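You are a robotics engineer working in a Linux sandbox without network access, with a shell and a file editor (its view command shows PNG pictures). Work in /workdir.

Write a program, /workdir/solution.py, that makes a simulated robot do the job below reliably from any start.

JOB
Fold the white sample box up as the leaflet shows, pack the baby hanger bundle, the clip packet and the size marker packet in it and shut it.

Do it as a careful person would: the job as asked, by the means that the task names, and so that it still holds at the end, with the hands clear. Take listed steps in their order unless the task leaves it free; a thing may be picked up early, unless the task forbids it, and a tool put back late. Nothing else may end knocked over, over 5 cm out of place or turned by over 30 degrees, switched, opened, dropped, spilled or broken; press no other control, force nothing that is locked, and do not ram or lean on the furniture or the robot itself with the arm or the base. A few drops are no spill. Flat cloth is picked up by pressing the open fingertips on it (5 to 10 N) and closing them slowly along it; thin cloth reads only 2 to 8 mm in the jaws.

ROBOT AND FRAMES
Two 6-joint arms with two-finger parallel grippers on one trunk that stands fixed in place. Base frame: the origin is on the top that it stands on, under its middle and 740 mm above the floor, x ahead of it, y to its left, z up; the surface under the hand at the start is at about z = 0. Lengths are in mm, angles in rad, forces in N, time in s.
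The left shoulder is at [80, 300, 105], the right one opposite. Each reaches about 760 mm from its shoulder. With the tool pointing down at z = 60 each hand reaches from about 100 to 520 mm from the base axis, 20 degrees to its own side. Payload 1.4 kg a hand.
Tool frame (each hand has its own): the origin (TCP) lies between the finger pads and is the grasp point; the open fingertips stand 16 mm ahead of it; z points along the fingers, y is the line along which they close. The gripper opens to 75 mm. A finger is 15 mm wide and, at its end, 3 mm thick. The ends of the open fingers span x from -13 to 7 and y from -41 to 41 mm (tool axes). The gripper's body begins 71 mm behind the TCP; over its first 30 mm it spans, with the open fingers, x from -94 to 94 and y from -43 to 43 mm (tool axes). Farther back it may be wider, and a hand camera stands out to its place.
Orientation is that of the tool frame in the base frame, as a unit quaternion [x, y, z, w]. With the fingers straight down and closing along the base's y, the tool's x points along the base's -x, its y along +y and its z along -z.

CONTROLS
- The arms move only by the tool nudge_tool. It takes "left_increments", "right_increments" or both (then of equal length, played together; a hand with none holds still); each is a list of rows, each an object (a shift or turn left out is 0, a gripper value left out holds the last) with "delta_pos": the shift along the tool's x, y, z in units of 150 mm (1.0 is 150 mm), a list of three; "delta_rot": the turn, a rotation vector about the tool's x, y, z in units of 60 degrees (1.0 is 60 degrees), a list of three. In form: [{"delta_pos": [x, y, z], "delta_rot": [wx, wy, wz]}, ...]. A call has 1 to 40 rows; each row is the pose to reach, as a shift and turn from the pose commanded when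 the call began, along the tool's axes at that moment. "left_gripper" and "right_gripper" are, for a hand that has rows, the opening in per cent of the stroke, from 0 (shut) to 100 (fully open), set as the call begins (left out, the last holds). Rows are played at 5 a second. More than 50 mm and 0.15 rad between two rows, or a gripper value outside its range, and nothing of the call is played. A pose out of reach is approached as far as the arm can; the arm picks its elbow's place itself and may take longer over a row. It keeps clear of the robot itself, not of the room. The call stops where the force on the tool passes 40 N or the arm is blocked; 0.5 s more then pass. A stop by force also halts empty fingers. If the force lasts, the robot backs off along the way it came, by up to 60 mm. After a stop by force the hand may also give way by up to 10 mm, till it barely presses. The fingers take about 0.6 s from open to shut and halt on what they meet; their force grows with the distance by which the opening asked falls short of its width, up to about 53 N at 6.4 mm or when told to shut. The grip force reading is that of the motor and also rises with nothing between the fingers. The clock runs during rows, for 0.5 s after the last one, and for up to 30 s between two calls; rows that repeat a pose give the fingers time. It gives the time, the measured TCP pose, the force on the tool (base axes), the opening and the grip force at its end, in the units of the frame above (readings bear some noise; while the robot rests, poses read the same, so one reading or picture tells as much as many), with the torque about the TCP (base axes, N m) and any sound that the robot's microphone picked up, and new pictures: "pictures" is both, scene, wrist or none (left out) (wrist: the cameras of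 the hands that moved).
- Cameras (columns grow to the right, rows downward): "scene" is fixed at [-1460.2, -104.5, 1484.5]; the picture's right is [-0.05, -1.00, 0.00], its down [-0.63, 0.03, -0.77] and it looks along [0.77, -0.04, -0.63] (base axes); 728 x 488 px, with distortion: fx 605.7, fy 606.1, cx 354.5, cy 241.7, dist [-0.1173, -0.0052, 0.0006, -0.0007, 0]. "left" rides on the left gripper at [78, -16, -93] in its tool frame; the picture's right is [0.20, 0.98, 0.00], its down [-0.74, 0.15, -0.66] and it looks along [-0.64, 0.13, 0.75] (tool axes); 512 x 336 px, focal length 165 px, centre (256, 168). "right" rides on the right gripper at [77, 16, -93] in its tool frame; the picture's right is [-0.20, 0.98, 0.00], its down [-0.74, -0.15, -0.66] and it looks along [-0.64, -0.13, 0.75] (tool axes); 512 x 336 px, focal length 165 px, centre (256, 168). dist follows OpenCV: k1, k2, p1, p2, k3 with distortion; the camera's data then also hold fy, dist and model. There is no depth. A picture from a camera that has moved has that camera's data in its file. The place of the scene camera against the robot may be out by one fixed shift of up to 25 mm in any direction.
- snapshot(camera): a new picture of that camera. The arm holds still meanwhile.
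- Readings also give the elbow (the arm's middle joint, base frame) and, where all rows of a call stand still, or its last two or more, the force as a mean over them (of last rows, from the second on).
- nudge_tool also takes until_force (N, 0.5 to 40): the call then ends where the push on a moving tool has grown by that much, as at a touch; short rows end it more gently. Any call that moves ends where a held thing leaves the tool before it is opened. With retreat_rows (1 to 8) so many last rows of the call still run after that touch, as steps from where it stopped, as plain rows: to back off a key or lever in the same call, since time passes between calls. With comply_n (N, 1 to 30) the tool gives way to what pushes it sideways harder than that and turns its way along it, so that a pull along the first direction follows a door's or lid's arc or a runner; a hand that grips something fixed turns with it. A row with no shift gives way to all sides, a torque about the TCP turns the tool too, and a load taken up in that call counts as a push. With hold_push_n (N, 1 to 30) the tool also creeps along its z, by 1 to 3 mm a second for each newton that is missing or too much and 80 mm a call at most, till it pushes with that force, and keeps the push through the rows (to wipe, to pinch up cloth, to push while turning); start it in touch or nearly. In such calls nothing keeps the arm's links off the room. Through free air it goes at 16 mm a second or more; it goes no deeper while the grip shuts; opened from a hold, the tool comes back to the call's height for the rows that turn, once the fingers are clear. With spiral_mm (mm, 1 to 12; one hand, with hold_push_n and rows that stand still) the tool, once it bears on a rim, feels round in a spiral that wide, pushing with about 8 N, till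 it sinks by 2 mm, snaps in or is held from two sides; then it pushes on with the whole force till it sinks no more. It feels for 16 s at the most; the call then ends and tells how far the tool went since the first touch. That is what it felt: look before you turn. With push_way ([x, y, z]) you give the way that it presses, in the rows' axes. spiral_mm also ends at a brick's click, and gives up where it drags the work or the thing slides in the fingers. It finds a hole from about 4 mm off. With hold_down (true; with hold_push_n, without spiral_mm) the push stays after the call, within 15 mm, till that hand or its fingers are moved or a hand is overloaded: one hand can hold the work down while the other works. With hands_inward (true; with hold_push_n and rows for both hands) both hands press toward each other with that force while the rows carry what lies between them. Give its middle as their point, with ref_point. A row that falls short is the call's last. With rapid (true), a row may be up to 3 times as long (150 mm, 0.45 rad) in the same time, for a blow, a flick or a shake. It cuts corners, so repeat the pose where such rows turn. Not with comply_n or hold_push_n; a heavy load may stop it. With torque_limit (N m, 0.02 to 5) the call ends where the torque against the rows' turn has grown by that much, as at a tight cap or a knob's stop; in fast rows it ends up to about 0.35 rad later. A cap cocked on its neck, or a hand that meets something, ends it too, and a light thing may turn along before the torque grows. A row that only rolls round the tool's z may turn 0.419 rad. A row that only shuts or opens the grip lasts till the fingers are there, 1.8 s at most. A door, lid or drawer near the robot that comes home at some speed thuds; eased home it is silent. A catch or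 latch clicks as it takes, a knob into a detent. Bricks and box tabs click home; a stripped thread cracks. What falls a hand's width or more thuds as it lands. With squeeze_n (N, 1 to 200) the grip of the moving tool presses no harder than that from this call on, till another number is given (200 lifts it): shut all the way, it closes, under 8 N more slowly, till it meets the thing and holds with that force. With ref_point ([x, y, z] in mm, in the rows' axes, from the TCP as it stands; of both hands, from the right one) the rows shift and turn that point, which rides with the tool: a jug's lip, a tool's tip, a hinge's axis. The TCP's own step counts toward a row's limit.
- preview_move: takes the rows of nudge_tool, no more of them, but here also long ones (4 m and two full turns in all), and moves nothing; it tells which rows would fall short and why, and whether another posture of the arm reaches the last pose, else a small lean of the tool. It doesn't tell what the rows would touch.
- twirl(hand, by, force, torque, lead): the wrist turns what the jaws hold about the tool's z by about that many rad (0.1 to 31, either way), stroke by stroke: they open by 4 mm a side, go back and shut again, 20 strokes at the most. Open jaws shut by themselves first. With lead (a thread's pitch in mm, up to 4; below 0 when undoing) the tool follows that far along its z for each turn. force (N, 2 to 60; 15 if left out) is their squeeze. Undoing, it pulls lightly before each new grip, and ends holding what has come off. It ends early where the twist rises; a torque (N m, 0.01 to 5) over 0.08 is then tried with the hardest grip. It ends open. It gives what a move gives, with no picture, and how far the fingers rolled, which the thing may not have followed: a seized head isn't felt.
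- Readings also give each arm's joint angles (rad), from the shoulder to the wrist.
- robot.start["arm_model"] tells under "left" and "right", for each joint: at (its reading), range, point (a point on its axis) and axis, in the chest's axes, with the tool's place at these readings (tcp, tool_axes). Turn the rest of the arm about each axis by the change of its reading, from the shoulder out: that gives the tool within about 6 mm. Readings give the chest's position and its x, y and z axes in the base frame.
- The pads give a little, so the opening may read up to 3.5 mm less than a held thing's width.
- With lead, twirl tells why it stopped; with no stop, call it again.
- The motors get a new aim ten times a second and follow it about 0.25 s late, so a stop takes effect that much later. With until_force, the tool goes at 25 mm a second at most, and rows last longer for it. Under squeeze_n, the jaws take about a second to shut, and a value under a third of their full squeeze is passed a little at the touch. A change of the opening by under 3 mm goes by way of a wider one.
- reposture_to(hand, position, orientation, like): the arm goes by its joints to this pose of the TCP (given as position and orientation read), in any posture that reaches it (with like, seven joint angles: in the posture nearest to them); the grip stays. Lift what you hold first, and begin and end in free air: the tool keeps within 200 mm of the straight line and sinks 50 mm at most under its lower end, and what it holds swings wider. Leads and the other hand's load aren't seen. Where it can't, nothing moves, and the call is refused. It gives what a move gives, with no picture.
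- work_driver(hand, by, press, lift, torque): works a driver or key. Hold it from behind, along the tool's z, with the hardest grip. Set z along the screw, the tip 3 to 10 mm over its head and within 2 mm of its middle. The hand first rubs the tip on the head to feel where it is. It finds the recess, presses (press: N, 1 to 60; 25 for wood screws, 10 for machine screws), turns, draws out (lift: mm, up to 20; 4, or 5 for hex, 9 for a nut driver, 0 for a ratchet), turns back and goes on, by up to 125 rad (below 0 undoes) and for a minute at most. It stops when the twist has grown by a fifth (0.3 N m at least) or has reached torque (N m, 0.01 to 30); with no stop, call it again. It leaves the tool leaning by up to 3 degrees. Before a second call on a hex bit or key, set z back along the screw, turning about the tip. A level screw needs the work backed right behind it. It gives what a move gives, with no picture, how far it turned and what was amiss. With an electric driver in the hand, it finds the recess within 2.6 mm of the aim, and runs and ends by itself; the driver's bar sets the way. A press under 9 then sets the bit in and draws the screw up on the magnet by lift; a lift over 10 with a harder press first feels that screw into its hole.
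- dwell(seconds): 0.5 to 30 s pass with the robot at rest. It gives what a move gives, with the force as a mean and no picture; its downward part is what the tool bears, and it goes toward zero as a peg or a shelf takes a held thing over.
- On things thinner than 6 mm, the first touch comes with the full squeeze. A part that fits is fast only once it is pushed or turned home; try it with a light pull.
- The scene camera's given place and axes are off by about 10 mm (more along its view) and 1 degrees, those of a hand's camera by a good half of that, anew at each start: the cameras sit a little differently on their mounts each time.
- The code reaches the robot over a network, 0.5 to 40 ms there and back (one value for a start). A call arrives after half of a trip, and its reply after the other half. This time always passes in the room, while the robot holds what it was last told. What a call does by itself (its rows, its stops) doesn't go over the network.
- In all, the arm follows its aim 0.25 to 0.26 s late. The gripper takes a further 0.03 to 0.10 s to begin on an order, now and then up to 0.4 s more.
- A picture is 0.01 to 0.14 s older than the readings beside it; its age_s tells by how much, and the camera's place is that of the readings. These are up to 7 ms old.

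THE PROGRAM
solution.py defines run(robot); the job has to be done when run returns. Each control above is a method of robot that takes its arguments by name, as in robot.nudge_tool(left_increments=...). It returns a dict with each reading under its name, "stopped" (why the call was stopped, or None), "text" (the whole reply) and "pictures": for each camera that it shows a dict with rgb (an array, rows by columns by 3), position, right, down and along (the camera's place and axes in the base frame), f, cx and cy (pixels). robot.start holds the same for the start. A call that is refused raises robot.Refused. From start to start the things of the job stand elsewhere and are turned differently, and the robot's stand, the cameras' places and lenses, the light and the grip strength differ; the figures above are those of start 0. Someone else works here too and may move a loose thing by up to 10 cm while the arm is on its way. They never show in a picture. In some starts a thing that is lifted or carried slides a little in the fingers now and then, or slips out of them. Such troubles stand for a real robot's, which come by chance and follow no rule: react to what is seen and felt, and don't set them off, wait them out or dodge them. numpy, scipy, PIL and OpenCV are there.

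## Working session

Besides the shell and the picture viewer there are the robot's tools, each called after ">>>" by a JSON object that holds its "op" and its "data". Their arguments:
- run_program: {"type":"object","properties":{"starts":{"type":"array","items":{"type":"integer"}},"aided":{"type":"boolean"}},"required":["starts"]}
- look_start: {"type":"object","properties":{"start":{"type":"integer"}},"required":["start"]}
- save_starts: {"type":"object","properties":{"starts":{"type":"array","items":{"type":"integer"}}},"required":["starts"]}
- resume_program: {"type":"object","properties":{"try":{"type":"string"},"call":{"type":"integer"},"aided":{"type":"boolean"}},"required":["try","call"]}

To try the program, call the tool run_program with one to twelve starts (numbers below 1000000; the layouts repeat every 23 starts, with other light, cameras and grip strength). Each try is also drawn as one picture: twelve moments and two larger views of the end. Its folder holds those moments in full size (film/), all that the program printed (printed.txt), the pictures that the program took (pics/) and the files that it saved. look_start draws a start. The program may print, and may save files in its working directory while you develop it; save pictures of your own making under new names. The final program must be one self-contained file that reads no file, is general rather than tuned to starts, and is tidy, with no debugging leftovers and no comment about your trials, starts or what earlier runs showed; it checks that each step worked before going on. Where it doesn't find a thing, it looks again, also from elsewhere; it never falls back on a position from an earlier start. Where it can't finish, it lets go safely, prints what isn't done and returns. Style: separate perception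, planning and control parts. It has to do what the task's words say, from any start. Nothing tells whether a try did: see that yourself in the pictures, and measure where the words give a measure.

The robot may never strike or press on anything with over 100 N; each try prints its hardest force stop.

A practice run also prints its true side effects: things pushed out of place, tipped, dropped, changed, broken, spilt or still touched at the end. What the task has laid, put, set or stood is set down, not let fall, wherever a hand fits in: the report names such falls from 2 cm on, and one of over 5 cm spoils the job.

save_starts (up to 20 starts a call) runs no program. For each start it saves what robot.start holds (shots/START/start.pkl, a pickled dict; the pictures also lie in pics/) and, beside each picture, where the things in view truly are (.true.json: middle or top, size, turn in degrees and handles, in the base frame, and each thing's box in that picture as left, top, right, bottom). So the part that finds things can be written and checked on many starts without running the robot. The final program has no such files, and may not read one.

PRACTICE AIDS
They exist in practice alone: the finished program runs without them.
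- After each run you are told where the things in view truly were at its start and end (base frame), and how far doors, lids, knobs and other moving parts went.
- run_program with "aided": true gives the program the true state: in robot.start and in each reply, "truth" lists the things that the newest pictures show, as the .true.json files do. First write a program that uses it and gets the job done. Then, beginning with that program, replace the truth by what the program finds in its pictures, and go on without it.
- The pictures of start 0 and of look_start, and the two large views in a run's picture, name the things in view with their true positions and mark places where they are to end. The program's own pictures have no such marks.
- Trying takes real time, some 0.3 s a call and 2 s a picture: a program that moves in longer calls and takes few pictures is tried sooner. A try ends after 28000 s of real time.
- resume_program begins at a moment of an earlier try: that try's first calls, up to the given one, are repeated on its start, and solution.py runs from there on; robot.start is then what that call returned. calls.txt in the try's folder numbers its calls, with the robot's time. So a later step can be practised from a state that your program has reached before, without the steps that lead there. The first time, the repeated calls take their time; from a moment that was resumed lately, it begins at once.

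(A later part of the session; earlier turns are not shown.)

>>> {"op": "run_program", "data": {"starts": [1,2,3,4,5,8,11,12,14,16,19,20], "aided": true}}

```text
start 1: the program ran to its end; ended at 1989 s after 1131 calls; force stops 1, the hardest at 40 N; side effects: samples left dust is still touched; picture: runs/070_start1/film.png
truly, at the start (base frame, mm): white sample box middle [266.0, -372.0, 2.0], turned 43.0 degrees; baby hanger bundle middle [127.0, 149.0, 8.0], turned -178.0 degrees; clip packet middle [342.0, 316.0, 9.0], turned 121.0 degrees; size marker packet middle [582.0, -619.0, 9.0], turned -58.0 degrees; white sample box right side middle [369.0, -276.0, 2.0], turned to 0.0 degrees (shut 90.0, open 0.0); white sample box right front ear middle [449.0, -363.0, 2.0], turned to -0.0 degrees (shut 90.0, open 0.0); white sample box right back ear middle [289.0, -190.0, 2.0], turned to 0.0 degrees (shut 90.0, open 0.0); leaflet middle [522.0, -116.0, 133.0], turned -37.0 degrees; white sample box front wall middle [348.0, -461.0, 2.0], turned to -0.0 degrees (shut 90.0, open 0.0); white sample box wall top middle [370.0, -484.0, 2.0], turned to -0.0 degrees (shut 90.0, open 0.0); white sample box inner wall middle [392.0, -508.0, 2.0], turned to -0.0 degrees (shut 90.0, open 0.0); white sample box back wall middle [184.0, -284.0, 2.0], turned to -0.0 degrees (shut 90.0, open 0.0); white sample box right lid wing middle [198.0, -108.0, 2.0], turned to 0.0 degrees (shut 90.0, open 0.0); white sample box left side middle [163.0, -468.0, 2.0], turned to 0.0 degrees (shut 90.0, open 0.0); white sample box left front ear middle [243.0, -554.0, 2.0], turned to -0.0 degrees (shut 90.0, open 0.0); white sample box lid middle [105.0, -199.0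, 2.0], turned to 0.0 degrees (shut 90.0, open 0.0)
truly, at the end (base frame, mm): white sample box middle [281.0, -323.0, 2.0], turned 29.0 degrees; baby hanger bundle middle [269.0, -308.0, 11.0], turned 28.0 degrees; white sample box inside top [280.0, -322.0, 3.0], turned 29.0 degrees; clip packet middle [342.0, -318.0, 12.0], turned -63.0 degrees; size marker packet middle [242.0, -374.0, 12.0], turned -61.0 degrees; white sample box right lid wing middle [262.0, -60.0, 25.0], turned to 81.7 degrees (shut 90.0, open 0.0); white sample box back wall middle [223.0, -217.0, 2.0], turned to 1.5 degrees (shut 90.0, open 0.0); white sample box lid middle [167.0, -116.0, 3.0], turned to -1.7 degrees (shut 90.0, open 0.0); white sample box left back ear middle [165.0, -283.0, 31.0], turned to 84.1 degrees (shut 90.0, open 0.0); white sample box left lid wing middle [72.0, -164.0, 26.0], turned to 91.4 degrees (shut 90.0, open 0.0); white sample box lid flap middle [116.0, -22.0, 15.0], turned to 30.3 degrees (shut 90.0, open 0.0); white sample box right back ear middle [309.0, -204.0, 30.0], turned to 84.8 degrees (shut 90.0, open 0.0); white sample box left side middle [183.0, -377.0, 31.0], turned to 90.0 degrees (shut 90.0, open 0.0); white sample box right side middle [379.0, -270.0, 31.0], turned to 90.1 degrees (shut 90.0, open 0.0); white sample box wall top middle [323.0, -401.0, 60.0], turned to 81.2 degrees (shut 90.0, open 0.0); white sample box inner wall middle [322.0, -398.0, 32.0], turned to 98.0 degrees (shut 90.0, open 0.0)
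truly, parts that move: white sample box right side turns from 90 (shut) to 0 (open) degrees: 0 at the start, 0 to 149.7 on the way, 90.1 at the end; white sample box right front ear turns from 90 (shut) to 0 (open) degrees: -0 at the start, -34.5 to 151.2 on the way, 89.6 at the end; white sample box right back ear turns from 90 (shut) to 0 (open) degrees: 0 at the start, -34.9 to 151.4 on the way, 84.8 at the end; white sample box front wall turns from 90 (shut) to 0 (open) degrees: -0 at the start, -0.2 to 90.6 on the way, 89.6 at the end; white sample box wall top turns from 90 (shut) to 0 (open) degrees: -0 at the start, -1.2 to 88.1 on the way, 81.2 at the end; white sample box inner wall turns from 90 (shut) to 0 (open) degrees: -0 at the start, -0 to 125.1 on the way, 98 at the end; white sample box back wall turns from 90 (shut) to 0 (open) degrees: -0 at the start, -2.9 to 18.3 on the way, 1.5 at the end; white sample box right lid wing turns from 90 (shut) to 0 (open) degrees: 0 at the start, 0 to 156.7 on the way, 81.7 at the end
1096 trying again, as the box is not where it was
1121 trying again, as the left hand does not get to where it is sent
1131 FAIL step 12 Failure('4 tries did not do it') [('shut', 2896), ('until', 2733)]
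1131 sim 1989 real 2450 cpu 240 mem 252

start 2: the program ran to its end; ended at 2058 s after 1180 calls; force stops 2, the hardest at 40 N; side effects: none; picture: runs/070_start2/film.png
truly, at the start (base frame, mm): white sample box middle [309.0, -381.0, 2.0], turned 74.0 degrees; baby hanger bundle middle [231.0, 64.0, 8.0], turned 11.0 degrees; white sample box inside top [308.0, -381.0, 3.0], turned 74.0 degrees; clip packet middle [361.0, 214.0, 9.0], turned -122.0 degrees; size marker packet middle [611.0, -510.0, 9.0], turned -92.0 degrees; white sample box right front ear middle [460.0, -277.0, 2.0], turned to -0.0 degrees (shut 90.0, open 0.0); white sample box right side middle [347.0, -245.0, 2.0], turned to 0.0 degrees (shut 90.0, open 0.0); white sample box front wall middle [426.0, -413.0, 2.0], turned to -0.0 degrees (shut 90.0, open 0.0); white sample box wall top middle [457.0, -422.0, 2.0], turned to -0.0 degrees (shut 90.0, open 0.0); white sample box inner wall middle [487.0, -431.0, 2.0], turned to -0.0 degrees (shut 90.0, open 0.0); white sample box right back ear middle [234.0, -214.0, 2.0], turned to 0.0 degrees (shut 90.0, open 0.0); leaflet middle [586.0, -162.0, 133.0], turned -52.0 degrees; white sample box back wall middle [193.0, -349.0, 2.0], turned to -0.0 degrees (shut 90.0, open 0.0); white sample box left front ear middle [385.0, -548.0, 2.0], turned to -0.0 degrees (shut 90.0, open 0.0); white sample box left side middle [271.0, -516.0, 2.0], turned to 0.0 degrees (shut 90.0, open 0.0); white sample box right lid wing middle [113.0, -192.0, 2.0], turned to 0.0 degrees (shut 90.0, open 0.0)
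truly, at the end (base frame, mm): white sample box middle [359.0, -438.0, 2.0], turned 0.0 degrees; baby hanger bundle middle [357.0, -413.0, 11.0], turned -2.0 degrees; white sample box inside top [359.0, -436.0, 3.0], turned 0.0 degrees; clip packet middle [413.0, -459.0, 12.0], turned 89.0 degrees; size marker packet middle [302.0, -465.0, 12.0], turned -89.0 degrees; white sample box left lid wing middle [248.0, -316.0, 131.0], turned to 81.7 degrees (shut 90.0, open 0.0); white sample box lid middle [359.0, -293.0, 125.0], turned to 43.8 degrees (shut 90.0, open 0.0); white sample box lid flap middle [359.0, -306.0, 222.0], turned to 69.6 degrees (shut 90.0, open 0.0); white sample box left back ear middle [276.0, -350.0, 31.0], turned to 88.4 degrees (shut 90.0, open 0.0); white sample box left side middle [247.0, -439.0, 31.0], turned to 88.8 degrees (shut 90.0, open 0.0); white sample box back wall middle [359.0, -324.0, 20.0], turned to 40.2 degrees (shut 90.0, open 0.0); white sample box right lid wing middle [467.0, -315.0, 131.0], turned to 87.9 degrees (shut 90.0, open 0.0); white sample box right back ear middle [441.0, -349.0, 31.0], turned to 88.3 degrees (shut 90.0, open 0.0); white sample box wall top middle [360.0, -527.0, 60.0], turned to 76.1 degrees (shut 90.0, open 0.0); white sample box inner wall middle [360.0, -523.0, 33.0], turned to 103.0 degrees (shut 90.0, open 0.0); white sample box front wall middle [360.0, -530.0, 31.0], turned to 89.7 degrees (shut 90.0, open 0.0)
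truly, parts that move: white sample box right front ear turns from 90 (shut) to 0 (open) degrees: -0 at the start, -32.2 to 151.6 on the way, 89.6 at the end; white sample box right side turns from 90 (shut) to 0 (open) degrees: 0 at the start, 0 to 149.1 on the way, 89.4 at the end; white sample box front wall turns from 90 (shut) to 0 (open) degrees: -0 at the start, -0.2 to 90.6 on the way, 89.7 at the end; white sample box wall top turns from 90 (shut) to 0 (open) degrees: -0 at the start, -1.1 to 80.2 on the way, 76.1 at the end; white sample box inner wall turns from 90 (shut) to 0 (open) degrees: -0 at the start, -0 to 131.7 on the way, 103 at the end; white sample box right back ear turns from 90 (shut) to 0 (open) degrees: 0 at the start, -32.6 to 151.3 on the way, 88.3 at the end; white sample box back wall turns from 90 (shut) to 0 (open) degrees: -0 at the start, -3.9 to 90.5 on the way, 40.2 at the end; white sample box left front ear turns from 90 (shut) to 0 (open) degrees: -0 at the start, -27.3 to 150.8 on the way, 89.6 at the end
1061 trying again, as a move was stopped in row 16 (left hand): the force on the tool passed its limit at 40 N (the readings are f
1166 trying again, as the box is not to be seen
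1180 FAIL step 12 Failure('4 tries did not do it') [('shut', 2896), ('until', 2733)]
1180 sim 2058 real 2560 cpu 275 mem 290

start 3: the program ran to its end; ended at 2310 s after 1308 calls; force stops 2, the hardest at 40 N; side effects: none; picture: runs/070_start3/film.png
truly, at the start (base frame, mm): white sample box middle [386.0, -392.0, 2.0], turned 46.0 degrees; baby hanger bundle middle [298.0, 95.0, 8.0], turned 16.0 degrees; white sample box inside top [384.0, -390.0, 3.0], turned 46.0 degrees; clip packet middle [422.0, 191.0, 9.0], turned -69.0 degrees; size marker packet middle [543.0, -647.0, 9.0], turned 106.0 degrees; white sample box right back ear middle [399.0, -209.0, 2.0], turned to 0.0 degrees (shut 90.0, open 0.0); white sample box right side middle [484.0, -291.0, 2.0], turned to 0.0 degrees (shut 90.0, open 0.0); white sample box back wall middle [299.0, -307.0, 2.0], turned to -0.0 degrees (shut 90.0, open 0.0); white sample box right front ear middle [568.0, -373.0, 2.0], turned to -0.0 degrees (shut 90.0, open 0.0); leaflet middle [553.0, -124.0, 133.0], turned -46.0 degrees; white sample box right lid wing middle [304.0, -131.0, 2.0], turned to 0.0 degrees (shut 90.0, open 0.0); white sample box lid middle [216.0, -227.0, 2.0], turned to 0.0 degrees (shut 90.0, open 0.0); white sample box front wall middle [472.0, -476.0, 2.0], turned to -0.0 degrees (shut 90.0, open 0.0); white sample box wall top middle [496.0, -498.0, 2.0], turned to -0.0 degrees (shut 90.0, open 0.0); white sample box left back ear middle [203.0, -410.0, 2.0], turned to 0.0 degrees (shut 90.0, open 0.0); white sample box left side middle [288.0, -493.0, 2.0], turned to 0.0 degrees (shut 90.0, open 0.0)
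truly, at the end (base frame, mm): white sample box middle [320.0, -318.0, 2.0], turned 30.0 degrees; baby hanger bundle middle [312.0, -303.0, 11.0], turned 29.0 degrees; white sample box inside top [319.0, -316.0, 3.0], turned 30.0 degrees; clip packet middle [381.0, -313.0, 12.0], turned -61.0 degrees; size marker packet middle [283.0, -366.0, 12.0], turned 121.0 degrees; white sample box right lid wing middle [293.0, -57.0, 32.0], turned to 89.6 degrees (shut 90.0, open 0.0); white sample box lid flap middle [154.0, -32.0, 36.0], turned to 68.4 degrees (shut 90.0, open 0.0); white sample box lid middle [202.0, -113.0, 9.0], turned to -2.2 degrees (shut 90.0, open 0.0); white sample box right back ear middle [346.0, -198.0, 31.0], turned to 86.4 degrees (shut 90.0, open 0.0); white sample box back wall middle [259.0, -213.0, 4.0], turned to 4.4 degrees (shut 90.0, open 0.0); white sample box left back ear middle [203.0, -280.0, 31.0], turned to 84.4 degrees (shut 90.0, open 0.0); white sample box right side middle [417.0, -261.0, 31.0], turned to 88.9 degrees (shut 90.0, open 0.0); white sample box left lid wing middle [107.0, -165.0, 32.0], turned to 87.1 degrees (shut 90.0, open 0.0); white sample box left side middle [223.0, -374.0, 31.0], turned to 89.2 degrees (shut 90.0, open 0.0); white sample box inner wall middle [362.0, -391.0, 32.0], turned to 94.5 degrees (shut 90.0, open 0.0); leaflet middle [554.0, -124.0, 133.0], turned -46.0 degrees
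truly, parts that move: white sample box right back ear turns from 90 (shut) to 0 (open) degrees: 0 at the start, -30 to 150.3 on the way, 86.4 at the end; white sample box right side turns from 90 (shut) to 0 (open) degrees: 0 at the start, 0 to 148.6 on the way, 88.9 at the end; white sample box back wall turns from 90 (shut) to 0 (open) degrees: -0 at the start, -7.6 to 28.2 on the way, 4.4 at the end; white sample box right front ear turns from 90 (shut) to 0 (open) degrees: -0 at the start, -29.6 to 147.4 on the way, 89.6 at the end; white sample box right lid wing turns from 90 (shut) to 0 (open) degrees: 0 at the start, 0 to 159.6 on the way, 89.6 at the end; white sample box lid turns from 90 (shut) to 0 (open) degrees: 0 at the start, -2.7 to 13.7 on the way, -2.2 at the end; white sample box front wall turns from 90 (shut) to 0 (open) degrees: -0 at the start, -0.3 to 91.4 on the way, 89.5 at the end; white sample box wall top turns from 90 (shut) to 0 (open) degrees: -0 at the start, -6.4 to 87.7 on the way, 84.8 at the end
1268 trying again, as a move was stopped in row 14 (left hand): the force on the tool passed its limit at 40 N (the readings are f
1298 trying again, as the left hand does not get to where it is sent
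1308 FAIL step 12 Failure('4 tries did not do it') [('shut', 2896), ('until', 2733)]
1308 sim 2310 real 2818 cpu 300 mem 279

start 4: the program ran to its end; ended at 2291 s after 1225 calls; force stops 0; side effects: samples left dust is still touched; picture: runs/070_start4/film.png
truly, at the start (base frame, mm): white sample box middle [302.0, -429.0, 2.0], turned 65.0 degrees; baby hanger bundle middle [265.0, 208.0, 8.0], turned 139.0 degrees; white sample box inside top [301.0, -429.0, 3.0], turned 65.0 degrees; clip packet middle [496.0, 152.0, 9.0], turned 27.0 degrees; size marker packet middle [603.0, -385.0, 9.0], turned -46.0 degrees; white sample box left side middle [242.0, -557.0, 2.0], turned to 0.0 degrees (shut 90.0, open 0.0); white sample box left back ear middle [136.0, -506.0, 2.0], turned to 0.0 degrees (shut 90.0, open 0.0); white sample box left front ear middle [349.0, -607.0, 2.0], turned to -0.0 degrees (shut 90.0, open 0.0); white sample box left lid wing middle [30.0, -444.0, 2.0], turned to 0.0 degrees (shut 90.0, open 0.0); white sample box back wall middle [193.0, -378.0, 2.0], turned to -0.0 degrees (shut 90.0, open 0.0); white sample box front wall middle [412.0, -481.0, 2.0], turned to -0.0 degrees (shut 90.0, open 0.0); white sample box wall top middle [441.0, -495.0, 2.0], turned to -0.0 degrees (shut 90.0, open 0.0); white sample box inner wall middle [470.0, -508.0, 2.0], turned to -0.0 degrees (shut 90.0, open 0.0); white sample box lid middle [89.0, -328.0, 2.0], turned to -0.0 degrees (shut 90.0, open 0.0); white sample box right side middle [362.0, -302.0, 2.0], turned to 0.0 degrees (shut 90.0, open 0.0); leaflet middle [469.0, -95.0, 133.0], turned -45.0 degrees
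truly, at the end (base frame, mm): white sample box middle [299.0, -306.0, 2.0], turned 31.0 degrees; baby hanger bundle middle [284.0, -288.0, 11.0], turned 31.0 degrees; white sample box inside top [299.0, -304.0, 3.0], turned 31.0 degrees; clip packet middle [362.0, -294.0, 12.0], turned 121.0 degrees; size marker packet middle [261.0, -352.0, 12.0], turned -58.0 degrees; white sample box left lid wing middle [81.0, -158.0, 28.0], turned to 79.5 degrees (shut 90.0, open 0.0); white sample box lid middle [178.0, -103.0, 6.0], turned to 1.8 degrees (shut 90.0, open 0.0); white sample box lid flap middle [130.0, -22.0, 33.0], turned to 69.2 degrees (shut 90.0, open 0.0); white sample box wall top middle [345.0, -382.0, 60.0], turned to 80.3 degrees (shut 90.0, open 0.0); white sample box right side middle [396.0, -248.0, 31.0], turned to 88.9 degrees (shut 90.0, open 0.0); white sample box inner wall middle [343.0, -378.0, 32.0], turned to 98.9 degrees (shut 90.0, open 0.0); white sample box left back ear middle [182.0, -270.0, 31.0], turned to 85.0 degrees (shut 90.0, open 0.0); white sample box back wall middle [237.0, -202.0, 2.0], turned to 0.6 degrees (shut 90.0, open 0.0); white sample box right back ear middle [346.0, -143.0, 30.0], turned to -22.2 degrees (shut 90.0, open 0.0); white sample box left side middle [204.0, -363.0, 31.0], turned to 89.7 degrees (shut 90.0, open 0.0); white sample box right lid wing middle [268.0, -46.0, 29.0], turned to 91.5 degrees (shut 90.0, open 0.0)
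truly, parts that move: white sample box left side turns from 90 (shut) to 0 (open) degrees: 0 at the start, 0 to 148.4 on the way, 89.7 at the end; white sample box left back ear turns from 90 (shut) to 0 (open) degrees: 0 at the start, -29.1 to 151.7 on the way, 85 at the end; white sample box left front ear turns from 90 (shut) to 0 (open) degrees: -0 at the start, -28.7 to 151.4 on the way, 89.6 at the end; white sample box left lid wing turns from 90 (shut) to 0 (open) degrees: 0 at the start, 0 to 153.7 on the way, 79.5 at the end; white sample box back wall turns from 90 (shut) to 0 (open) degrees: -0 at the start, -2.5 to 24.6 on the way, 0.6 at the end; white sample box front wall turns from 90 (shut) to 0 (open) degrees: -0 at the start, -0.2 to 90.5 on the way, 89.6 at the end; white sample box wall top turns from 90 (shut) to 0 (open) degrees: -0 at the start, -1.1 to 86.5 on the way, 80.3 at the end; white sample box inner wall turns from 90 (shut) to 0 (open) degrees: -0 at the start, -0 to 125.5 on the way, 98.9 at the end
1218 trying again, as a move fell short
1224   !! right hand out of reach, approached as far as the arm can: row 4 (row 4: the arm would meet the robot's body; short by 4
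1225 FAIL step 12 Failure('a move fell short') [('shut', 2896), ('until', 2731), ('look', 2199), ('travel', 2058), ('play', 2045),
1225 sim 2291 real 2844 cpu 341 mem 291

start 5: the program ran to its end; ended at 1137 s after 597 calls; force stops 0; side effects: none; picture: runs/070_start5/film.png
truly, at the start (base frame, mm): white sample box middle [318.0, -479.0, 2.0], turned 41.0 degrees; baby hanger bundle middle [278.0, 202.0, 8.0], turned -120.0 degrees; white sample box inside top [317.0, -477.0, 3.0], turned 41.0 degrees; clip packet middle [464.0, 122.0, 9.0], turned -154.0 degrees; size marker packet middle [620.0, -501.0, 9.0], turned -106.0 degrees; white sample box left side middle [211.0, -570.0, 2.0], turned to 0.0 degrees (shut 90.0, open 0.0); white sample box left front ear middle [288.0, -660.0, 2.0], turned to -0.0 degrees (shut 90.0, open 0.0); white sample box left back ear middle [134.0, -481.0, 2.0], turned to 0.0 degrees (shut 90.0, open 0.0); white sample box front wall middle [396.0, -570.0, 2.0], turned to -0.0 degrees (shut 90.0, open 0.0); white sample box wall top middle [417.0, -595.0, 2.0], turned to -0.0 degrees (shut 90.0, open 0.0); white sample box inner wall middle [438.0, -619.0, 2.0], turned to -0.0 degrees (shut 90.0, open 0.0); white sample box back wall middle [239.0, -387.0, 2.0], turned to -0.0 degrees (shut 90.0, open 0.0); white sample box left lid wing middle [63.0, -381.0, 2.0], turned to 0.0 degrees (shut 90.0, open 0.0); white sample box lid middle [164.0, -299.0, 2.0], turned to 0.0 degrees (shut 90.0, open 0.0); white sample box right side middle [424.0, -387.0, 2.0], turned to 0.0 degrees (shut 90.0, open 0.0); white sample box right front ear middle [501.0, -477.0, 2.0], turned to -0.0 degrees (shut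 90.0, open 0.0)
truly, at the end (base frame, mm): white sample box middle [346.0, -420.0, 2.0], turned 43.0 degrees; baby hanger bundle middle [278.0, 202.0, 8.0], turned -120.0 degrees; white sample box inside top [345.0, -419.0, 3.0], turned 43.0 degrees; clip packet middle [464.0, 122.0, 9.0], turned -154.0 degrees; size marker packet middle [484.0, -503.0, 9.0], turned -118.0 degrees; white sample box wall top middle [407.0, -485.0, 60.0], turned to 81.4 degrees (shut 90.0, open 0.0); white sample box front wall middle [409.0, -488.0, 31.0], turned to 89.6 degrees (shut 90.0, open 0.0); white sample box inner wall middle [404.0, -482.0, 32.0], turned to 97.8 degrees (shut 90.0, open 0.0); white sample box left front ear middle [346.0, -541.0, 31.0], turned to 89.6 degrees (shut 90.0, open 0.0); white sample box left side middle [264.0, -497.0, 31.0], turned to 88.9 degrees (shut 90.0, open 0.0); white sample box right side middle [428.0, -344.0, 31.0], turned to 89.4 degrees (shut 90.0, open 0.0); white sample box left back ear middle [224.0, -410.0, 31.0], turned to 85.2 degrees (shut 90.0, open 0.0); white sample box right back ear middle [345.0, -298.0, 31.0], turned to 84.8 degrees (shut 90.0, open 0.0); white sample box back wall middle [264.0, -332.0, 2.0], turned to -0.4 degrees (shut 90.0, open 0.0); leaflet middle [534.0, -180.0, 133.0], turned -48.0 degrees; white sample box lid middle [185.0, -247.0, 2.0], turned to 0.3 degrees (shut 90.0, open 0.0)
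truly, parts that move: white sample box left side turns from 90 (shut) to 0 (open) degrees: 0 at the start, 0 to 147.4 on the way, 88.9 at the end; white sample box left front ear turns from 90 (shut) to 0 (open) degrees: -0 at the start, -27.3 to 151.3 on the way, 89.6 at the end; white sample box left back ear turns from 90 (shut) to 0 (open) degrees: 0 at the start, -27.6 to 151.2 on the way, 85.2 at the end; white sample box front wall turns from 90 (shut) to 0 (open) degrees: -0 at the start, -0.5 to 90.6 on the way, 89.6 at the end; white sample box wall top turns from 90 (shut) to 0 (open) degrees: -0 at the start, -1.1 to 82 on the way, 81.4 at the end; white sample box inner wall turns from 90 (shut) to 0 (open) degrees: -0 at the start, -0 to 124.4 on the way, 97.8 at the end; white sample box back wall turns from 90 (shut) to 0 (open) degrees: -0 at the start, -5.9 to 4.2 on the way, -0.4 at the end; white sample box left lid wing turns from 90 (shut) to 0 (open) degrees: 0 at the start, 0 to 0.2 on the way, 0.2 at the end
590 trying again, as the right hand cannot reach where it is needed
595 trying again, as the right hand cannot reach where it is needed
597 FAIL step 8 Failure('6 tries did not do it') [('fold_wings', 2855), ('make_room', 2793), ('until', 2733)]
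597 sim 1137 real 1609 cpu 198 mem 244

start 8: the program ran to its end; ended at 1154 s after 684 calls; force stops 0; side effects: samples lid is still touched; picture: runs/070_start8/film.png
truly, at the start (base frame, mm): white sample box middle [287.0, -386.0, 2.0], turned 28.0 degrees; baby hanger bundle middle [228.0, 221.0, 8.0], turned -35.0 degrees; white sample box inside top [287.0, -385.0, 3.0], turned 28.0 degrees; clip packet middle [458.0, 125.0, 9.0], turned -157.0 degrees; size marker packet middle [655.0, -605.0, 9.0], turned 91.0 degrees; white sample box right side middle [412.0, -321.0, 2.0], turned to 0.0 degrees (shut 90.0, open 0.0); white sample box right back ear middle [358.0, -217.0, 2.0], turned to 0.0 degrees (shut 90.0, open 0.0); white sample box right front ear middle [466.0, -425.0, 2.0], turned to -0.0 degrees (shut 90.0, open 0.0); leaflet middle [574.0, -195.0, 133.0], turned -44.0 degrees; white sample box back wall middle [231.0, -279.0, 2.0], turned to -0.0 degrees (shut 90.0, open 0.0); white sample box front wall middle [343.0, -493.0, 2.0], turned to -0.0 degrees (shut 90.0, open 0.0); white sample box right lid wing middle [291.0, -113.0, 2.0], turned to 0.0 degrees (shut 90.0, open 0.0); white sample box wall top middle [358.0, -522.0, 2.0], turned to -0.0 degrees (shut 90.0, open 0.0); white sample box lid middle [178.0, -177.0, 2.0], turned to 0.0 degrees (shut 90.0, open 0.0); white sample box inner wall middle [373.0, -550.0, 2.0], turned to -0.0 degrees (shut 90.0, open 0.0); white sample box left side middle [163.0, -451.0, 2.0], turned to 0.0 degrees (shut 90.0, open 0.0)
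truly, at the end (base frame, mm): white sample box middle [380.0, -364.0, 2.0], turned 50.0 degrees; baby hanger bundle middle [228.0, 221.0, 8.0], turned -35.0 degrees; white sample box inside top [378.0, -363.0, 3.0], turned 50.0 degrees; size marker packet middle [655.0, -605.0, 9.0], turned 91.0 degrees; white sample box right lid wing middle [277.0, -111.0, 2.0], turned to 0.9 degrees (shut 90.0, open 0.0); white sample box right back ear middle [364.0, -199.0, 31.0], turned to -10.7 degrees (shut 90.0, open 0.0); white sample box lid flap middle [112.0, -143.0, 2.0], turned to 0.3 degrees (shut 90.0, open 0.0); white sample box lid middle [197.0, -214.0, 2.0], turned to 0.6 degrees (shut 90.0, open 0.0); white sample box back wall middle [286.0, -287.0, 2.0], turned to -0.9 degrees (shut 90.0, open 0.0); white sample box right side middle [451.0, -278.0, 31.0], turned to 89.3 degrees (shut 90.0, open 0.0); white sample box left lid wing middle [112.0, -311.0, 2.0], turned to 0.3 degrees (shut 90.0, open 0.0); leaflet middle [574.0, -195.0, 133.0], turned -44.0 degrees; white sample box left back ear middle [214.0, -381.0, 31.0], turned to -12.5 degrees (shut 90.0, open 0.0); white sample box wall top middle [448.0, -421.0, 60.0], turned to 81.3 degrees (shut 90.0, open 0.0); white sample box inner wall middle [445.0, -418.0, 32.0], turned to 97.9 degrees (shut 90.0, open 0.0); white sample box front wall middle [450.0, -423.0, 31.0], turned to 89.6 degrees (shut 90.0, open 0.0)
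truly, parts that move: white sample box right side turns from 90 (shut) to 0 (open) degrees: 0 at the start, 0 to 149 on the way, 89.3 at the end; white sample box right back ear turns from 90 (shut) to 0 (open) degrees: 0 at the start, -32.1 to 24.2 on the way, -10.7 at the end; white sample box right front ear turns from 90 (shut) to 0 (open) degrees: -0 at the start, -31.5 to 144.9 on the way, 89.6 at the end; white sample box back wall turns from 90 (shut) to 0 (open) degrees: -0 at the start, -5.2 to 4.3 on the way, -0.9 at the end; white sample box front wall turns from 90 (shut) to 0 (open) degrees: -0 at the start, -0.2 to 90.5 on the way, 89.6 at the end; white sample box right lid wing turns from 90 (shut) to 0 (open) degrees: 0 at the start, 0 to 1.2 on the way, 0.9 at the end; white sample box wall top turns from 90 (shut) to 0 (open) degrees: -0 at the start, -0.5 to 83.7 on the way, 81.3 at the end; white sample box lid turns from 90 (shut) to 0 (open) degrees: 0 at the start, -0.1 to 6.4 on the way, 0.6 at the end
683   !! right hand out of reach, approached as far as the arm can: row 3 (row 3: joint 4 at its end (1 is at the shoulder); short
684   !! right hand out of reach, approached as far as the arm can: row 1 (row 1: joint 4 at its end (1 is at the shoulder); short
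684 FAIL step 7 Failure('a move fell short') [('fold_back_ears', 2851), ('fold_ears', 2822), ('fold', 2742), ('until', 2731), ('ch
684 sim 1154 real 1631 cpu 164 mem 244

start 11: the program ran to its end; ended at 2096 s after 1182 calls; force stops 4, the hardest at 40 N; side effects: none; picture: runs/070_start11/film.png
truly, at the start (base frame, mm): white sample box middle [311.0, -372.0, 2.0], turned 40.0 degrees; baby hanger bundle middle [199.0, 121.0, 8.0], turned -9.0 degrees; white sample box inside top [310.0, -371.0, 3.0], turned 40.0 degrees; clip packet middle [379.0, 257.0, 9.0], turned 74.0 degrees; size marker packet middle [607.0, -616.0, 9.0], turned 117.0 degrees; white sample box right side middle [419.0, -282.0, 2.0], turned to 0.0 degrees (shut 90.0, open 0.0); white sample box right back ear middle [344.0, -192.0, 2.0], turned to 0.0 degrees (shut 90.0, open 0.0); white sample box right front ear middle [494.0, -373.0, 2.0], turned to -0.0 degrees (shut 90.0, open 0.0); white sample box back wall middle [234.0, -279.0, 2.0], turned to -0.0 degrees (shut 90.0, open 0.0); white sample box front wall middle [388.0, -465.0, 2.0], turned to -0.0 degrees (shut 90.0, open 0.0); white sample box wall top middle [409.0, -490.0, 2.0], turned to -0.0 degrees (shut 90.0, open 0.0); white sample box inner wall middle [429.0, -515.0, 2.0], turned to -0.0 degrees (shut 90.0, open 0.0); leaflet middle [587.0, -103.0, 133.0], turned -48.0 degrees; white sample box right lid wing middle [258.0, -105.0, 2.0], turned to 0.0 degrees (shut 90.0, open 0.0); white sample box left side middle [203.0, -462.0, 2.0], turned to 0.0 degrees (shut 90.0, open 0.0); white sample box lid middle [160.0, -190.0, 2.0], turned to 0.0 degrees (shut 90.0, open 0.0)
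truly, at the end (base frame, mm): white sample box middle [289.0, -232.0, 2.0], turned 16.0 degrees; baby hanger bundle middle [286.0, -214.0, 11.0], turned 16.0 degrees; white sample box inside top [289.0, -230.0, 3.0], turned 16.0 degrees; clip packet middle [345.0, -243.0, 12.0], turned -75.0 degrees; size marker packet middle [239.0, -273.0, 12.0], turned 106.0 degrees; white sample box right lid wing middle [325.0, 29.0, 25.0], turned to 89.8 degrees (shut 90.0, open 0.0); white sample box left back ear middle [184.0, -167.0, 31.0], turned to 84.4 degrees (shut 90.0, open 0.0); white sample box back wall middle [256.0, -116.0, 2.0], turned to 1.6 degrees (shut 90.0, open 0.0); white sample box right back ear middle [343.0, -121.0, 31.0], turned to 84.7 degrees (shut 90.0, open 0.0); white sample box lid flap middle [197.0, 87.0, 25.0], turned to 69.0 degrees (shut 90.0, open 0.0); white sample box left side middle [182.0, -263.0, 31.0], turned to 89.0 degrees (shut 90.0, open 0.0); white sample box lid middle [223.0, -5.0, 2.0], turned to -2.0 degrees (shut 90.0, open 0.0); white sample box left lid wing middle [119.0, -31.0, 25.0], turned to 87.5 degrees (shut 90.0, open 0.0); white sample box right side middle [396.0, -201.0, 31.0], turned to 90.0 degrees (shut 90.0, open 0.0); white sample box wall top middle [314.0, -317.0, 60.0], turned to 81.5 degrees (shut 90.0, open 0.0); white sample box inner wall middle [313.0, -313.0, 32.0], turned to 97.7 degrees (shut 90.0, open 0.0)
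truly, parts that move: white sample box right side turns from 90 (shut) to 0 (open) degrees: 0 at the start, 0 to 149.4 on the way, 90 at the end; white sample box right back ear turns from 90 (shut) to 0 (open) degrees: 0 at the start, -33.9 to 151.1 on the way, 84.7 at the end; white sample box right front ear turns from 90 (shut) to 0 (open) degrees: -0 at the start, -33.5 to 151.1 on the way, 89.6 at the end; white sample box back wall turns from 90 (shut) to 0 (open) degrees: -0 at the start, -3.5 to 20.4 on the way, 1.6 at the end; white sample box front wall turns from 90 (shut) to 0 (open) degrees: -0 at the start, -0.1 to 90.8 on the way, 89.6 at the end; white sample box wall top turns from 90 (shut) to 0 (open) degrees: -0 at the start, -0.8 to 90 on the way, 81.5 at the end; white sample box inner wall turns from 90 (shut) to 0 (open) degrees: -0 at the start, -0 to 127.7 on the way, 97.7 at the end; white sample box right lid wing turns from 90 (shut) to 0 (open) degrees: 0 at the start, 0 to 156.9 on the way, 89.8 at the end
1163 trying again, as a move was stopped in row 4 (left hand): the force on the tool passed its limit at 40 N (the readings are fr
1175 trying again, as a move was stopped in row 6 (left hand): the force on the tool passed its limit at 40 N (the readings are fr
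1182 FAIL step 12 Failure('4 tries did not do it') [('shut', 2896), ('until', 2733)]
1182 sim 2096 real 2446 cpu 231 mem 250

start 12: the program ran to its end; ended at 965 s after 563 calls; force stops 0; side effects: samples lid is still touched; picture: runs/070_start12/film.png
truly, at the start (base frame, mm): white sample box middle [320.0, -315.0, 2.0], turned 53.0 degrees; baby hanger bundle middle [210.0, 102.0, 8.0], turned 49.0 degrees; white sample box inside top [319.0, -314.0, 3.0], turned 53.0 degrees; clip packet middle [310.0, 314.0, 9.0], turned -21.0 degrees; size marker packet middle [537.0, -549.0, 9.0], turned -139.0 degrees; white sample box right side middle [405.0, -203.0, 2.0], turned to 0.0 degrees (shut 90.0, open 0.0); white sample box front wall middle [417.0, -388.0, 2.0], turned to -0.0 degrees (shut 90.0, open 0.0); white sample box right front ear middle [499.0, -274.0, 2.0], turned to -0.0 degrees (shut 90.0, open 0.0); white sample box wall top middle [443.0, -408.0, 2.0], turned to -0.0 degrees (shut 90.0, open 0.0); white sample box inner wall middle [468.0, -427.0, 2.0], turned to -0.0 degrees (shut 90.0, open 0.0); white sample box back wall middle [224.0, -242.0, 2.0], turned to -0.0 degrees (shut 90.0, open 0.0); white sample box right back ear middle [311.0, -132.0, 2.0], turned to 0.0 degrees (shut 90.0, open 0.0); leaflet middle [572.0, -137.0, 133.0], turned -34.0 degrees; white sample box left side middle [236.0, -427.0, 2.0], turned to 0.0 degrees (shut 90.0, open 0.0); white sample box left front ear middle [330.0, -498.0, 2.0], turned to -0.0 degrees (shut 90.0, open 0.0); white sample box left back ear middle [142.0, -356.0, 2.0], turned to 0.0 degrees (shut 90.0, open 0.0)
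truly, at the end (base frame, mm): white sample box middle [290.0, -397.0, 2.0], turned 46.0 degrees; baby hanger bundle middle [210.0, 102.0, 8.0], turned 49.0 degrees; white sample box inside top [289.0, -396.0, 3.0], turned 46.0 degrees; size marker packet middle [537.0, -549.0, 9.0], turned -139.0 degrees; white sample box right lid wing middle [206.0, -138.0, 2.0], turned to 0.3 degrees (shut 90.0, open 0.0); white sample box lid middle [119.0, -234.0, 2.0], turned to 0.0 degrees (shut 90.0, open 0.0); white sample box inner wall middle [364.0, -467.0, 64.0], turned to 73.2 degrees (shut 90.0, open 0.0); white sample box left front ear middle [297.0, -519.0, 32.0], turned to 88.0 degrees (shut 90.0, open 0.0); white sample box wall top middle [383.0, -485.0, 51.0], turned to 34.2 degrees (shut 90.0, open 0.0); white sample box right back ear middle [289.0, -230.0, 30.0], turned to -14.3 degrees (shut 90.0, open 0.0); white sample box front wall middle [370.0, -473.0, 25.0], turned to 52.0 degrees (shut 90.0, open 0.0); white sample box lid flap middle [39.0, -158.0, 2.0], turned to 0.2 degrees (shut 90.0, open 0.0); white sample box left side middle [213.0, -479.0, 31.0], turned to 87.5 degrees (shut 90.0, open 0.0); white sample box back wall middle [203.0, -314.0, 2.0], turned to -0.0 degrees (shut 90.0, open 0.0); white sample box right front ear middle [412.0, -398.0, 32.0], turned to 88.5 degrees (shut 90.0, open 0.0); white sample box right side middle [368.0, -315.0, 31.0], turned to 87.7 degrees (shut 90.0, open 0.0)
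truly, parts that move: white sample box right side turns from 90 (shut) to 0 (open) degrees: 0 at the start, 0 to 148.9 on the way, 87.7 at the end; white sample box front wall turns from 90 (shut) to 0 (open) degrees: -0 at the start, -0.8 to 90.6 on the way, 52 at the end; white sample box right front ear turns from 90 (shut) to 0 (open) degrees: -0 at the start, -31.3 to 151.6 on the way, 88.5 at the end; white sample box wall top turns from 90 (shut) to 0 (open) degrees: -0 at the start, -2.8 to 60.3 on the way, 34.2 at the end; white sample box inner wall turns from 90 (shut) to 0 (open) degrees: -0 at the start, -0 to 126.2 on the way, 73.2 at the end; white sample box back wall turns from 90 (shut) to 0 (open) degrees: -0 at the start, -2.9 to 4.3 on the way, -0 at the end; white sample box right back ear turns from 90 (shut) to 0 (open) degrees: 0 at the start, -31.7 to 0.1 on the way, -14.3 at the end; white sample box left side turns from 90 (shut) to 0 (open) degrees: 0 at the start, 0 to 147.9 on the way, 87.5 at the end
527 trying again, as a move was stopped in row 3 (right hand): the held thing left the tool; the commanded pose is now the measure
556 trying again, as a move was stopped in row 2 (right hand): the held thing left the tool; the commanded pose is now the measure
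563 FAIL step 6 Failure('4 tries did not do it') [('lock_front', 2846), ('until', 2733)]
563 sim 965 real 1391 cpu 126 mem 244

start 14: the program ran to its end; ended at 2070 s after 1178 calls; force stops 3, the hardest at 40 N; side effects: none; picture: runs/070_start14/film.png
truly, at the start (base frame, mm): white sample box middle [302.0, -446.0, 2.0], turned 25.0 degrees; baby hanger bundle middle [217.0, 154.0, 8.0], turned -60.0 degrees; white sample box inside top [301.0, -445.0, 3.0], turned 25.0 degrees; clip packet middle [154.0, -1.0, 9.0], turned -155.0 degrees; size marker packet middle [575.0, -579.0, 9.0], turned 110.0 degrees; white sample box left front ear middle [225.0, -612.0, 2.0], turned to -0.0 degrees (shut 90.0, open 0.0); white sample box left side middle [175.0, -506.0, 2.0], turned to 0.0 degrees (shut 90.0, open 0.0); white sample box front wall middle [353.0, -556.0, 2.0], turned to -0.0 degrees (shut 90.0, open 0.0); white sample box wall top middle [367.0, -585.0, 2.0], turned to -0.0 degrees (shut 90.0, open 0.0); white sample box inner wall middle [380.0, -614.0, 2.0], turned to -0.0 degrees (shut 90.0, open 0.0); white sample box left back ear middle [125.0, -399.0, 2.0], turned to 0.0 degrees (shut 90.0, open 0.0); white sample box back wall middle [251.0, -337.0, 2.0], turned to -0.0 degrees (shut 90.0, open 0.0); white sample box right front ear middle [479.0, -493.0, 2.0], turned to -0.0 degrees (shut 90.0, open 0.0); white sample box right side middle [430.0, -387.0, 2.0], turned to 0.0 degrees (shut 90.0, open 0.0); white sample box left lid wing middle [83.0, -284.0, 2.0], turned to 0.0 degrees (shut 90.0, open 0.0); white sample box lid middle [202.0, -232.0, 2.0], turned to 0.0 degrees (shut 90.0, open 0.0)
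truly, at the end (base frame, mm): white sample box middle [294.0, -303.0, 2.0], turned 23.0 degrees; baby hanger bundle middle [287.0, -283.0, 11.0], turned 23.0 degrees; white sample box inside top [293.0, -301.0, 3.0], turned 23.0 degrees; clip packet middle [352.0, -312.0, 12.0], turned 112.0 degrees; size marker packet middle [250.0, -345.0, 12.0], turned 113.0 degrees; white sample box left side middle [191.0, -346.0, 31.0], turned to 89.7 degrees (shut 90.0, open 0.0); white sample box wall top middle [328.0, -385.0, 60.0], turned to 85.6 degrees (shut 90.0, open 0.0); white sample box front wall middle [329.0, -388.0, 31.0], turned to 89.5 degrees (shut 90.0, open 0.0); white sample box inner wall middle [327.0, -381.0, 32.0], turned to 93.7 degrees (shut 90.0, open 0.0); white sample box lid flap middle [325.0, -377.0, 28.0], turned to 85.6 degrees (shut 90.0, open 0.0); white sample box lid middle [291.0, -296.0, 56.0], turned to 94.2 degrees (shut 90.0, open 0.0); white sample box left back ear middle [184.0, -253.0, 31.0], turned to 89.5 degrees (shut 90.0, open 0.0); white sample box back wall middle [258.0, -217.0, 31.0], turned to 87.9 degrees (shut 90.0, open 0.0); white sample box right side middle [397.0, -260.0, 31.0], turned to 89.8 degrees (shut 90.0, open 0.0); white sample box right back ear middle [335.0, -190.0, 31.0], turned to 89.5 degrees (shut 90.0, open 0.0)
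truly, parts that move: white sample box left front ear turns from 90 (shut) to 0 (open) degrees: -0 at the start, -27.8 to 150.9 on the way, 89.6 at the end; white sample box left side turns from 90 (shut) to 0 (open) degrees: 0 at the start, 0 to 148.1 on the way, 89.7 at the end; white sample box front wall turns from 90 (shut) to 0 (open) degrees: -0 at the start, -0.3 to 90.6 on the way, 89.5 at the end; white sample box wall top turns from 90 (shut) to 0 (open) degrees: -0 at the start, -1.5 to 88.9 on the way, 85.6 at the end; white sample box inner wall turns from 90 (shut) to 0 (open) degrees: -0 at the start, -0.2 to 127.4 on the way, 93.7 at the end; white sample box left back ear turns from 90 (shut) to 0 (open) degrees: 0 at the start, -27.9 to 151 on the way, 89.5 at the end; white sample box back wall turns from 90 (shut) to 0 (open) degrees: -0 at the start, -3.9 to 90.4 on the way, 87.9 at the end; white sample box right front ear turns from 90 (shut) to 0 (open) degrees: -0 at the start, -33.1 to 144.9 on the way, 89.6 at the end
1013 FAIL step 10 Failure('3 tries did not do it')
1082 trying again, as a move was stopped in row 17 (left hand): the force on the tool passed its limit at 40 N (the readings are f
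1178 END {'lfe': 90, 'ls': 90, 'fw': 90, 'wt': 86, 'iw': 94, 'lbe': 90, 'bw': 88, 'rfe': 90, 'rs': 90, 'llw': 88, 'l': 94, 'rbe': 
1178 sim 2070 real 2572 cpu 223 mem 261

start 16: the program ran to its end; ended at 2013 s after 1118 calls; force stops 0; side effects: none; picture: runs/070_start16/film.png
truly, at the start (base frame, mm): white sample box middle [275.0, -412.0, 2.0], turned 55.0 degrees; baby hanger bundle middle [250.0, 105.0, 8.0], turned 54.0 degrees; white sample box inside top [273.0, -411.0, 3.0], turned 55.0 degrees; clip packet middle [461.0, 185.0, 9.0], turned -64.0 degrees; size marker packet middle [547.0, -655.0, 9.0], turned 32.0 degrees; white sample box left side middle [195.0, -527.0, 2.0], turned to 0.0 degrees (shut 90.0, open 0.0); white sample box left front ear middle [292.0, -594.0, 2.0], turned to -0.0 degrees (shut 90.0, open 0.0); white sample box left back ear middle [98.0, -461.0, 2.0], turned to 0.0 degrees (shut 90.0, open 0.0); white sample box front wall middle [374.0, -480.0, 2.0], turned to -0.0 degrees (shut 90.0, open 0.0); white sample box wall top middle [401.0, -499.0, 2.0], turned to -0.0 degrees (shut 90.0, open 0.0); white sample box inner wall middle [427.0, -517.0, 2.0], turned to -0.0 degrees (shut 90.0, open 0.0); white sample box back wall middle [175.0, -343.0, 2.0], turned to -0.0 degrees (shut 90.0, open 0.0); white sample box left lid wing middle [4.0, -382.0, 2.0], turned to 0.0 degrees (shut 90.0, open 0.0); white sample box lid middle [80.0, -277.0, 2.0], turned to -0.0 degrees (shut 90.0, open 0.0); white sample box right side middle [355.0, -296.0, 2.0], turned to 0.0 degrees (shut 90.0, open 0.0); white sample box right front ear middle [451.0, -363.0, 2.0], turned to -0.0 degrees (shut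 90.0, open 0.0)
truly, at the end (base frame, mm): white sample box middle [360.0, -300.0, 2.0], turned 21.0 degrees; baby hanger bundle middle [351.0, -281.0, 11.0], turned 21.0 degrees; white sample box inside top [360.0, -299.0, 3.0], turned 21.0 degrees; clip packet middle [416.0, -306.0, 12.0], turned -70.0 degrees; size marker packet middle [316.0, -342.0, 12.0], turned -69.0 degrees; white sample box left side middle [255.0, -340.0, 31.0], turned to 89.3 degrees (shut 90.0, open 0.0); white sample box left lid wing middle [259.0, -335.0, 37.0], turned to 90.0 degrees (shut 90.0, open 0.0); white sample box wall top middle [391.0, -383.0, 60.0], turned to 83.0 degrees (shut 90.0, open 0.0); white sample box front wall middle [392.0, -386.0, 31.0], turned to 89.5 degrees (shut 90.0, open 0.0); white sample box lid flap middle [388.0, -375.0, 35.0], turned to 87.5 degrees (shut 90.0, open 0.0); white sample box inner wall middle [390.0, -380.0, 32.0], turned to 96.2 degrees (shut 90.0, open 0.0); white sample box lid middle [358.0, -294.0, 59.0], turned to 92.3 degrees (shut 90.0, open 0.0); white sample box back wall middle [328.0, -214.0, 31.0], turned to 87.8 degrees (shut 90.0, open 0.0); white sample box right front ear middle [468.0, -354.0, 31.0], turned to 89.6 degrees (shut 90.0, open 0.0); white sample box right lid wing middle [459.0, -259.0, 37.0], turned to 89.6 degrees (shut 90.0, open 0.0); white sample box right side middle [465.0, -261.0, 31.0], turned to 89.3 degrees (shut 90.0, open 0.0)
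truly, parts that move: white sample box left side turns from 90 (shut) to 0 (open) degrees: 0 at the start, 0 to 147.6 on the way, 89.3 at the end; white sample box left front ear turns from 90 (shut) to 0 (open) degrees: -0 at the start, -27.8 to 149.9 on the way, 89.6 at the end; white sample box left back ear turns from 90 (shut) to 0 (open) degrees: 0 at the start, -27.8 to 150.6 on the way, 89.5 at the end; white sample box front wall turns from 90 (shut) to 0 (open) degrees: -0 at the start, -0.2 to 90.5 on the way, 89.5 at the end; white sample box wall top turns from 90 (shut) to 0 (open) degrees: -0 at the start, -0.5 to 85.6 on the way, 83 at the end; white sample box inner wall turns from 90 (shut) to 0 (open) degrees: -0 at the start, -0 to 131.2 on the way, 96.2 at the end; white sample box back wall turns from 90 (shut) to 0 (open) degrees: -0 at the start, -3.3 to 90.4 on the way, 87.8 at the end; white sample box left lid wing turns from 90 (shut) to 0 (open) degrees: 0 at the start, 0 to 158.6 on the way, 90 at the end
463 trying again, as a move was stopped in row 2 (right hand): the held thing left the tool; the commanded pose is now the measure
968 FAIL step 10 Failure('3 tries did not do it')
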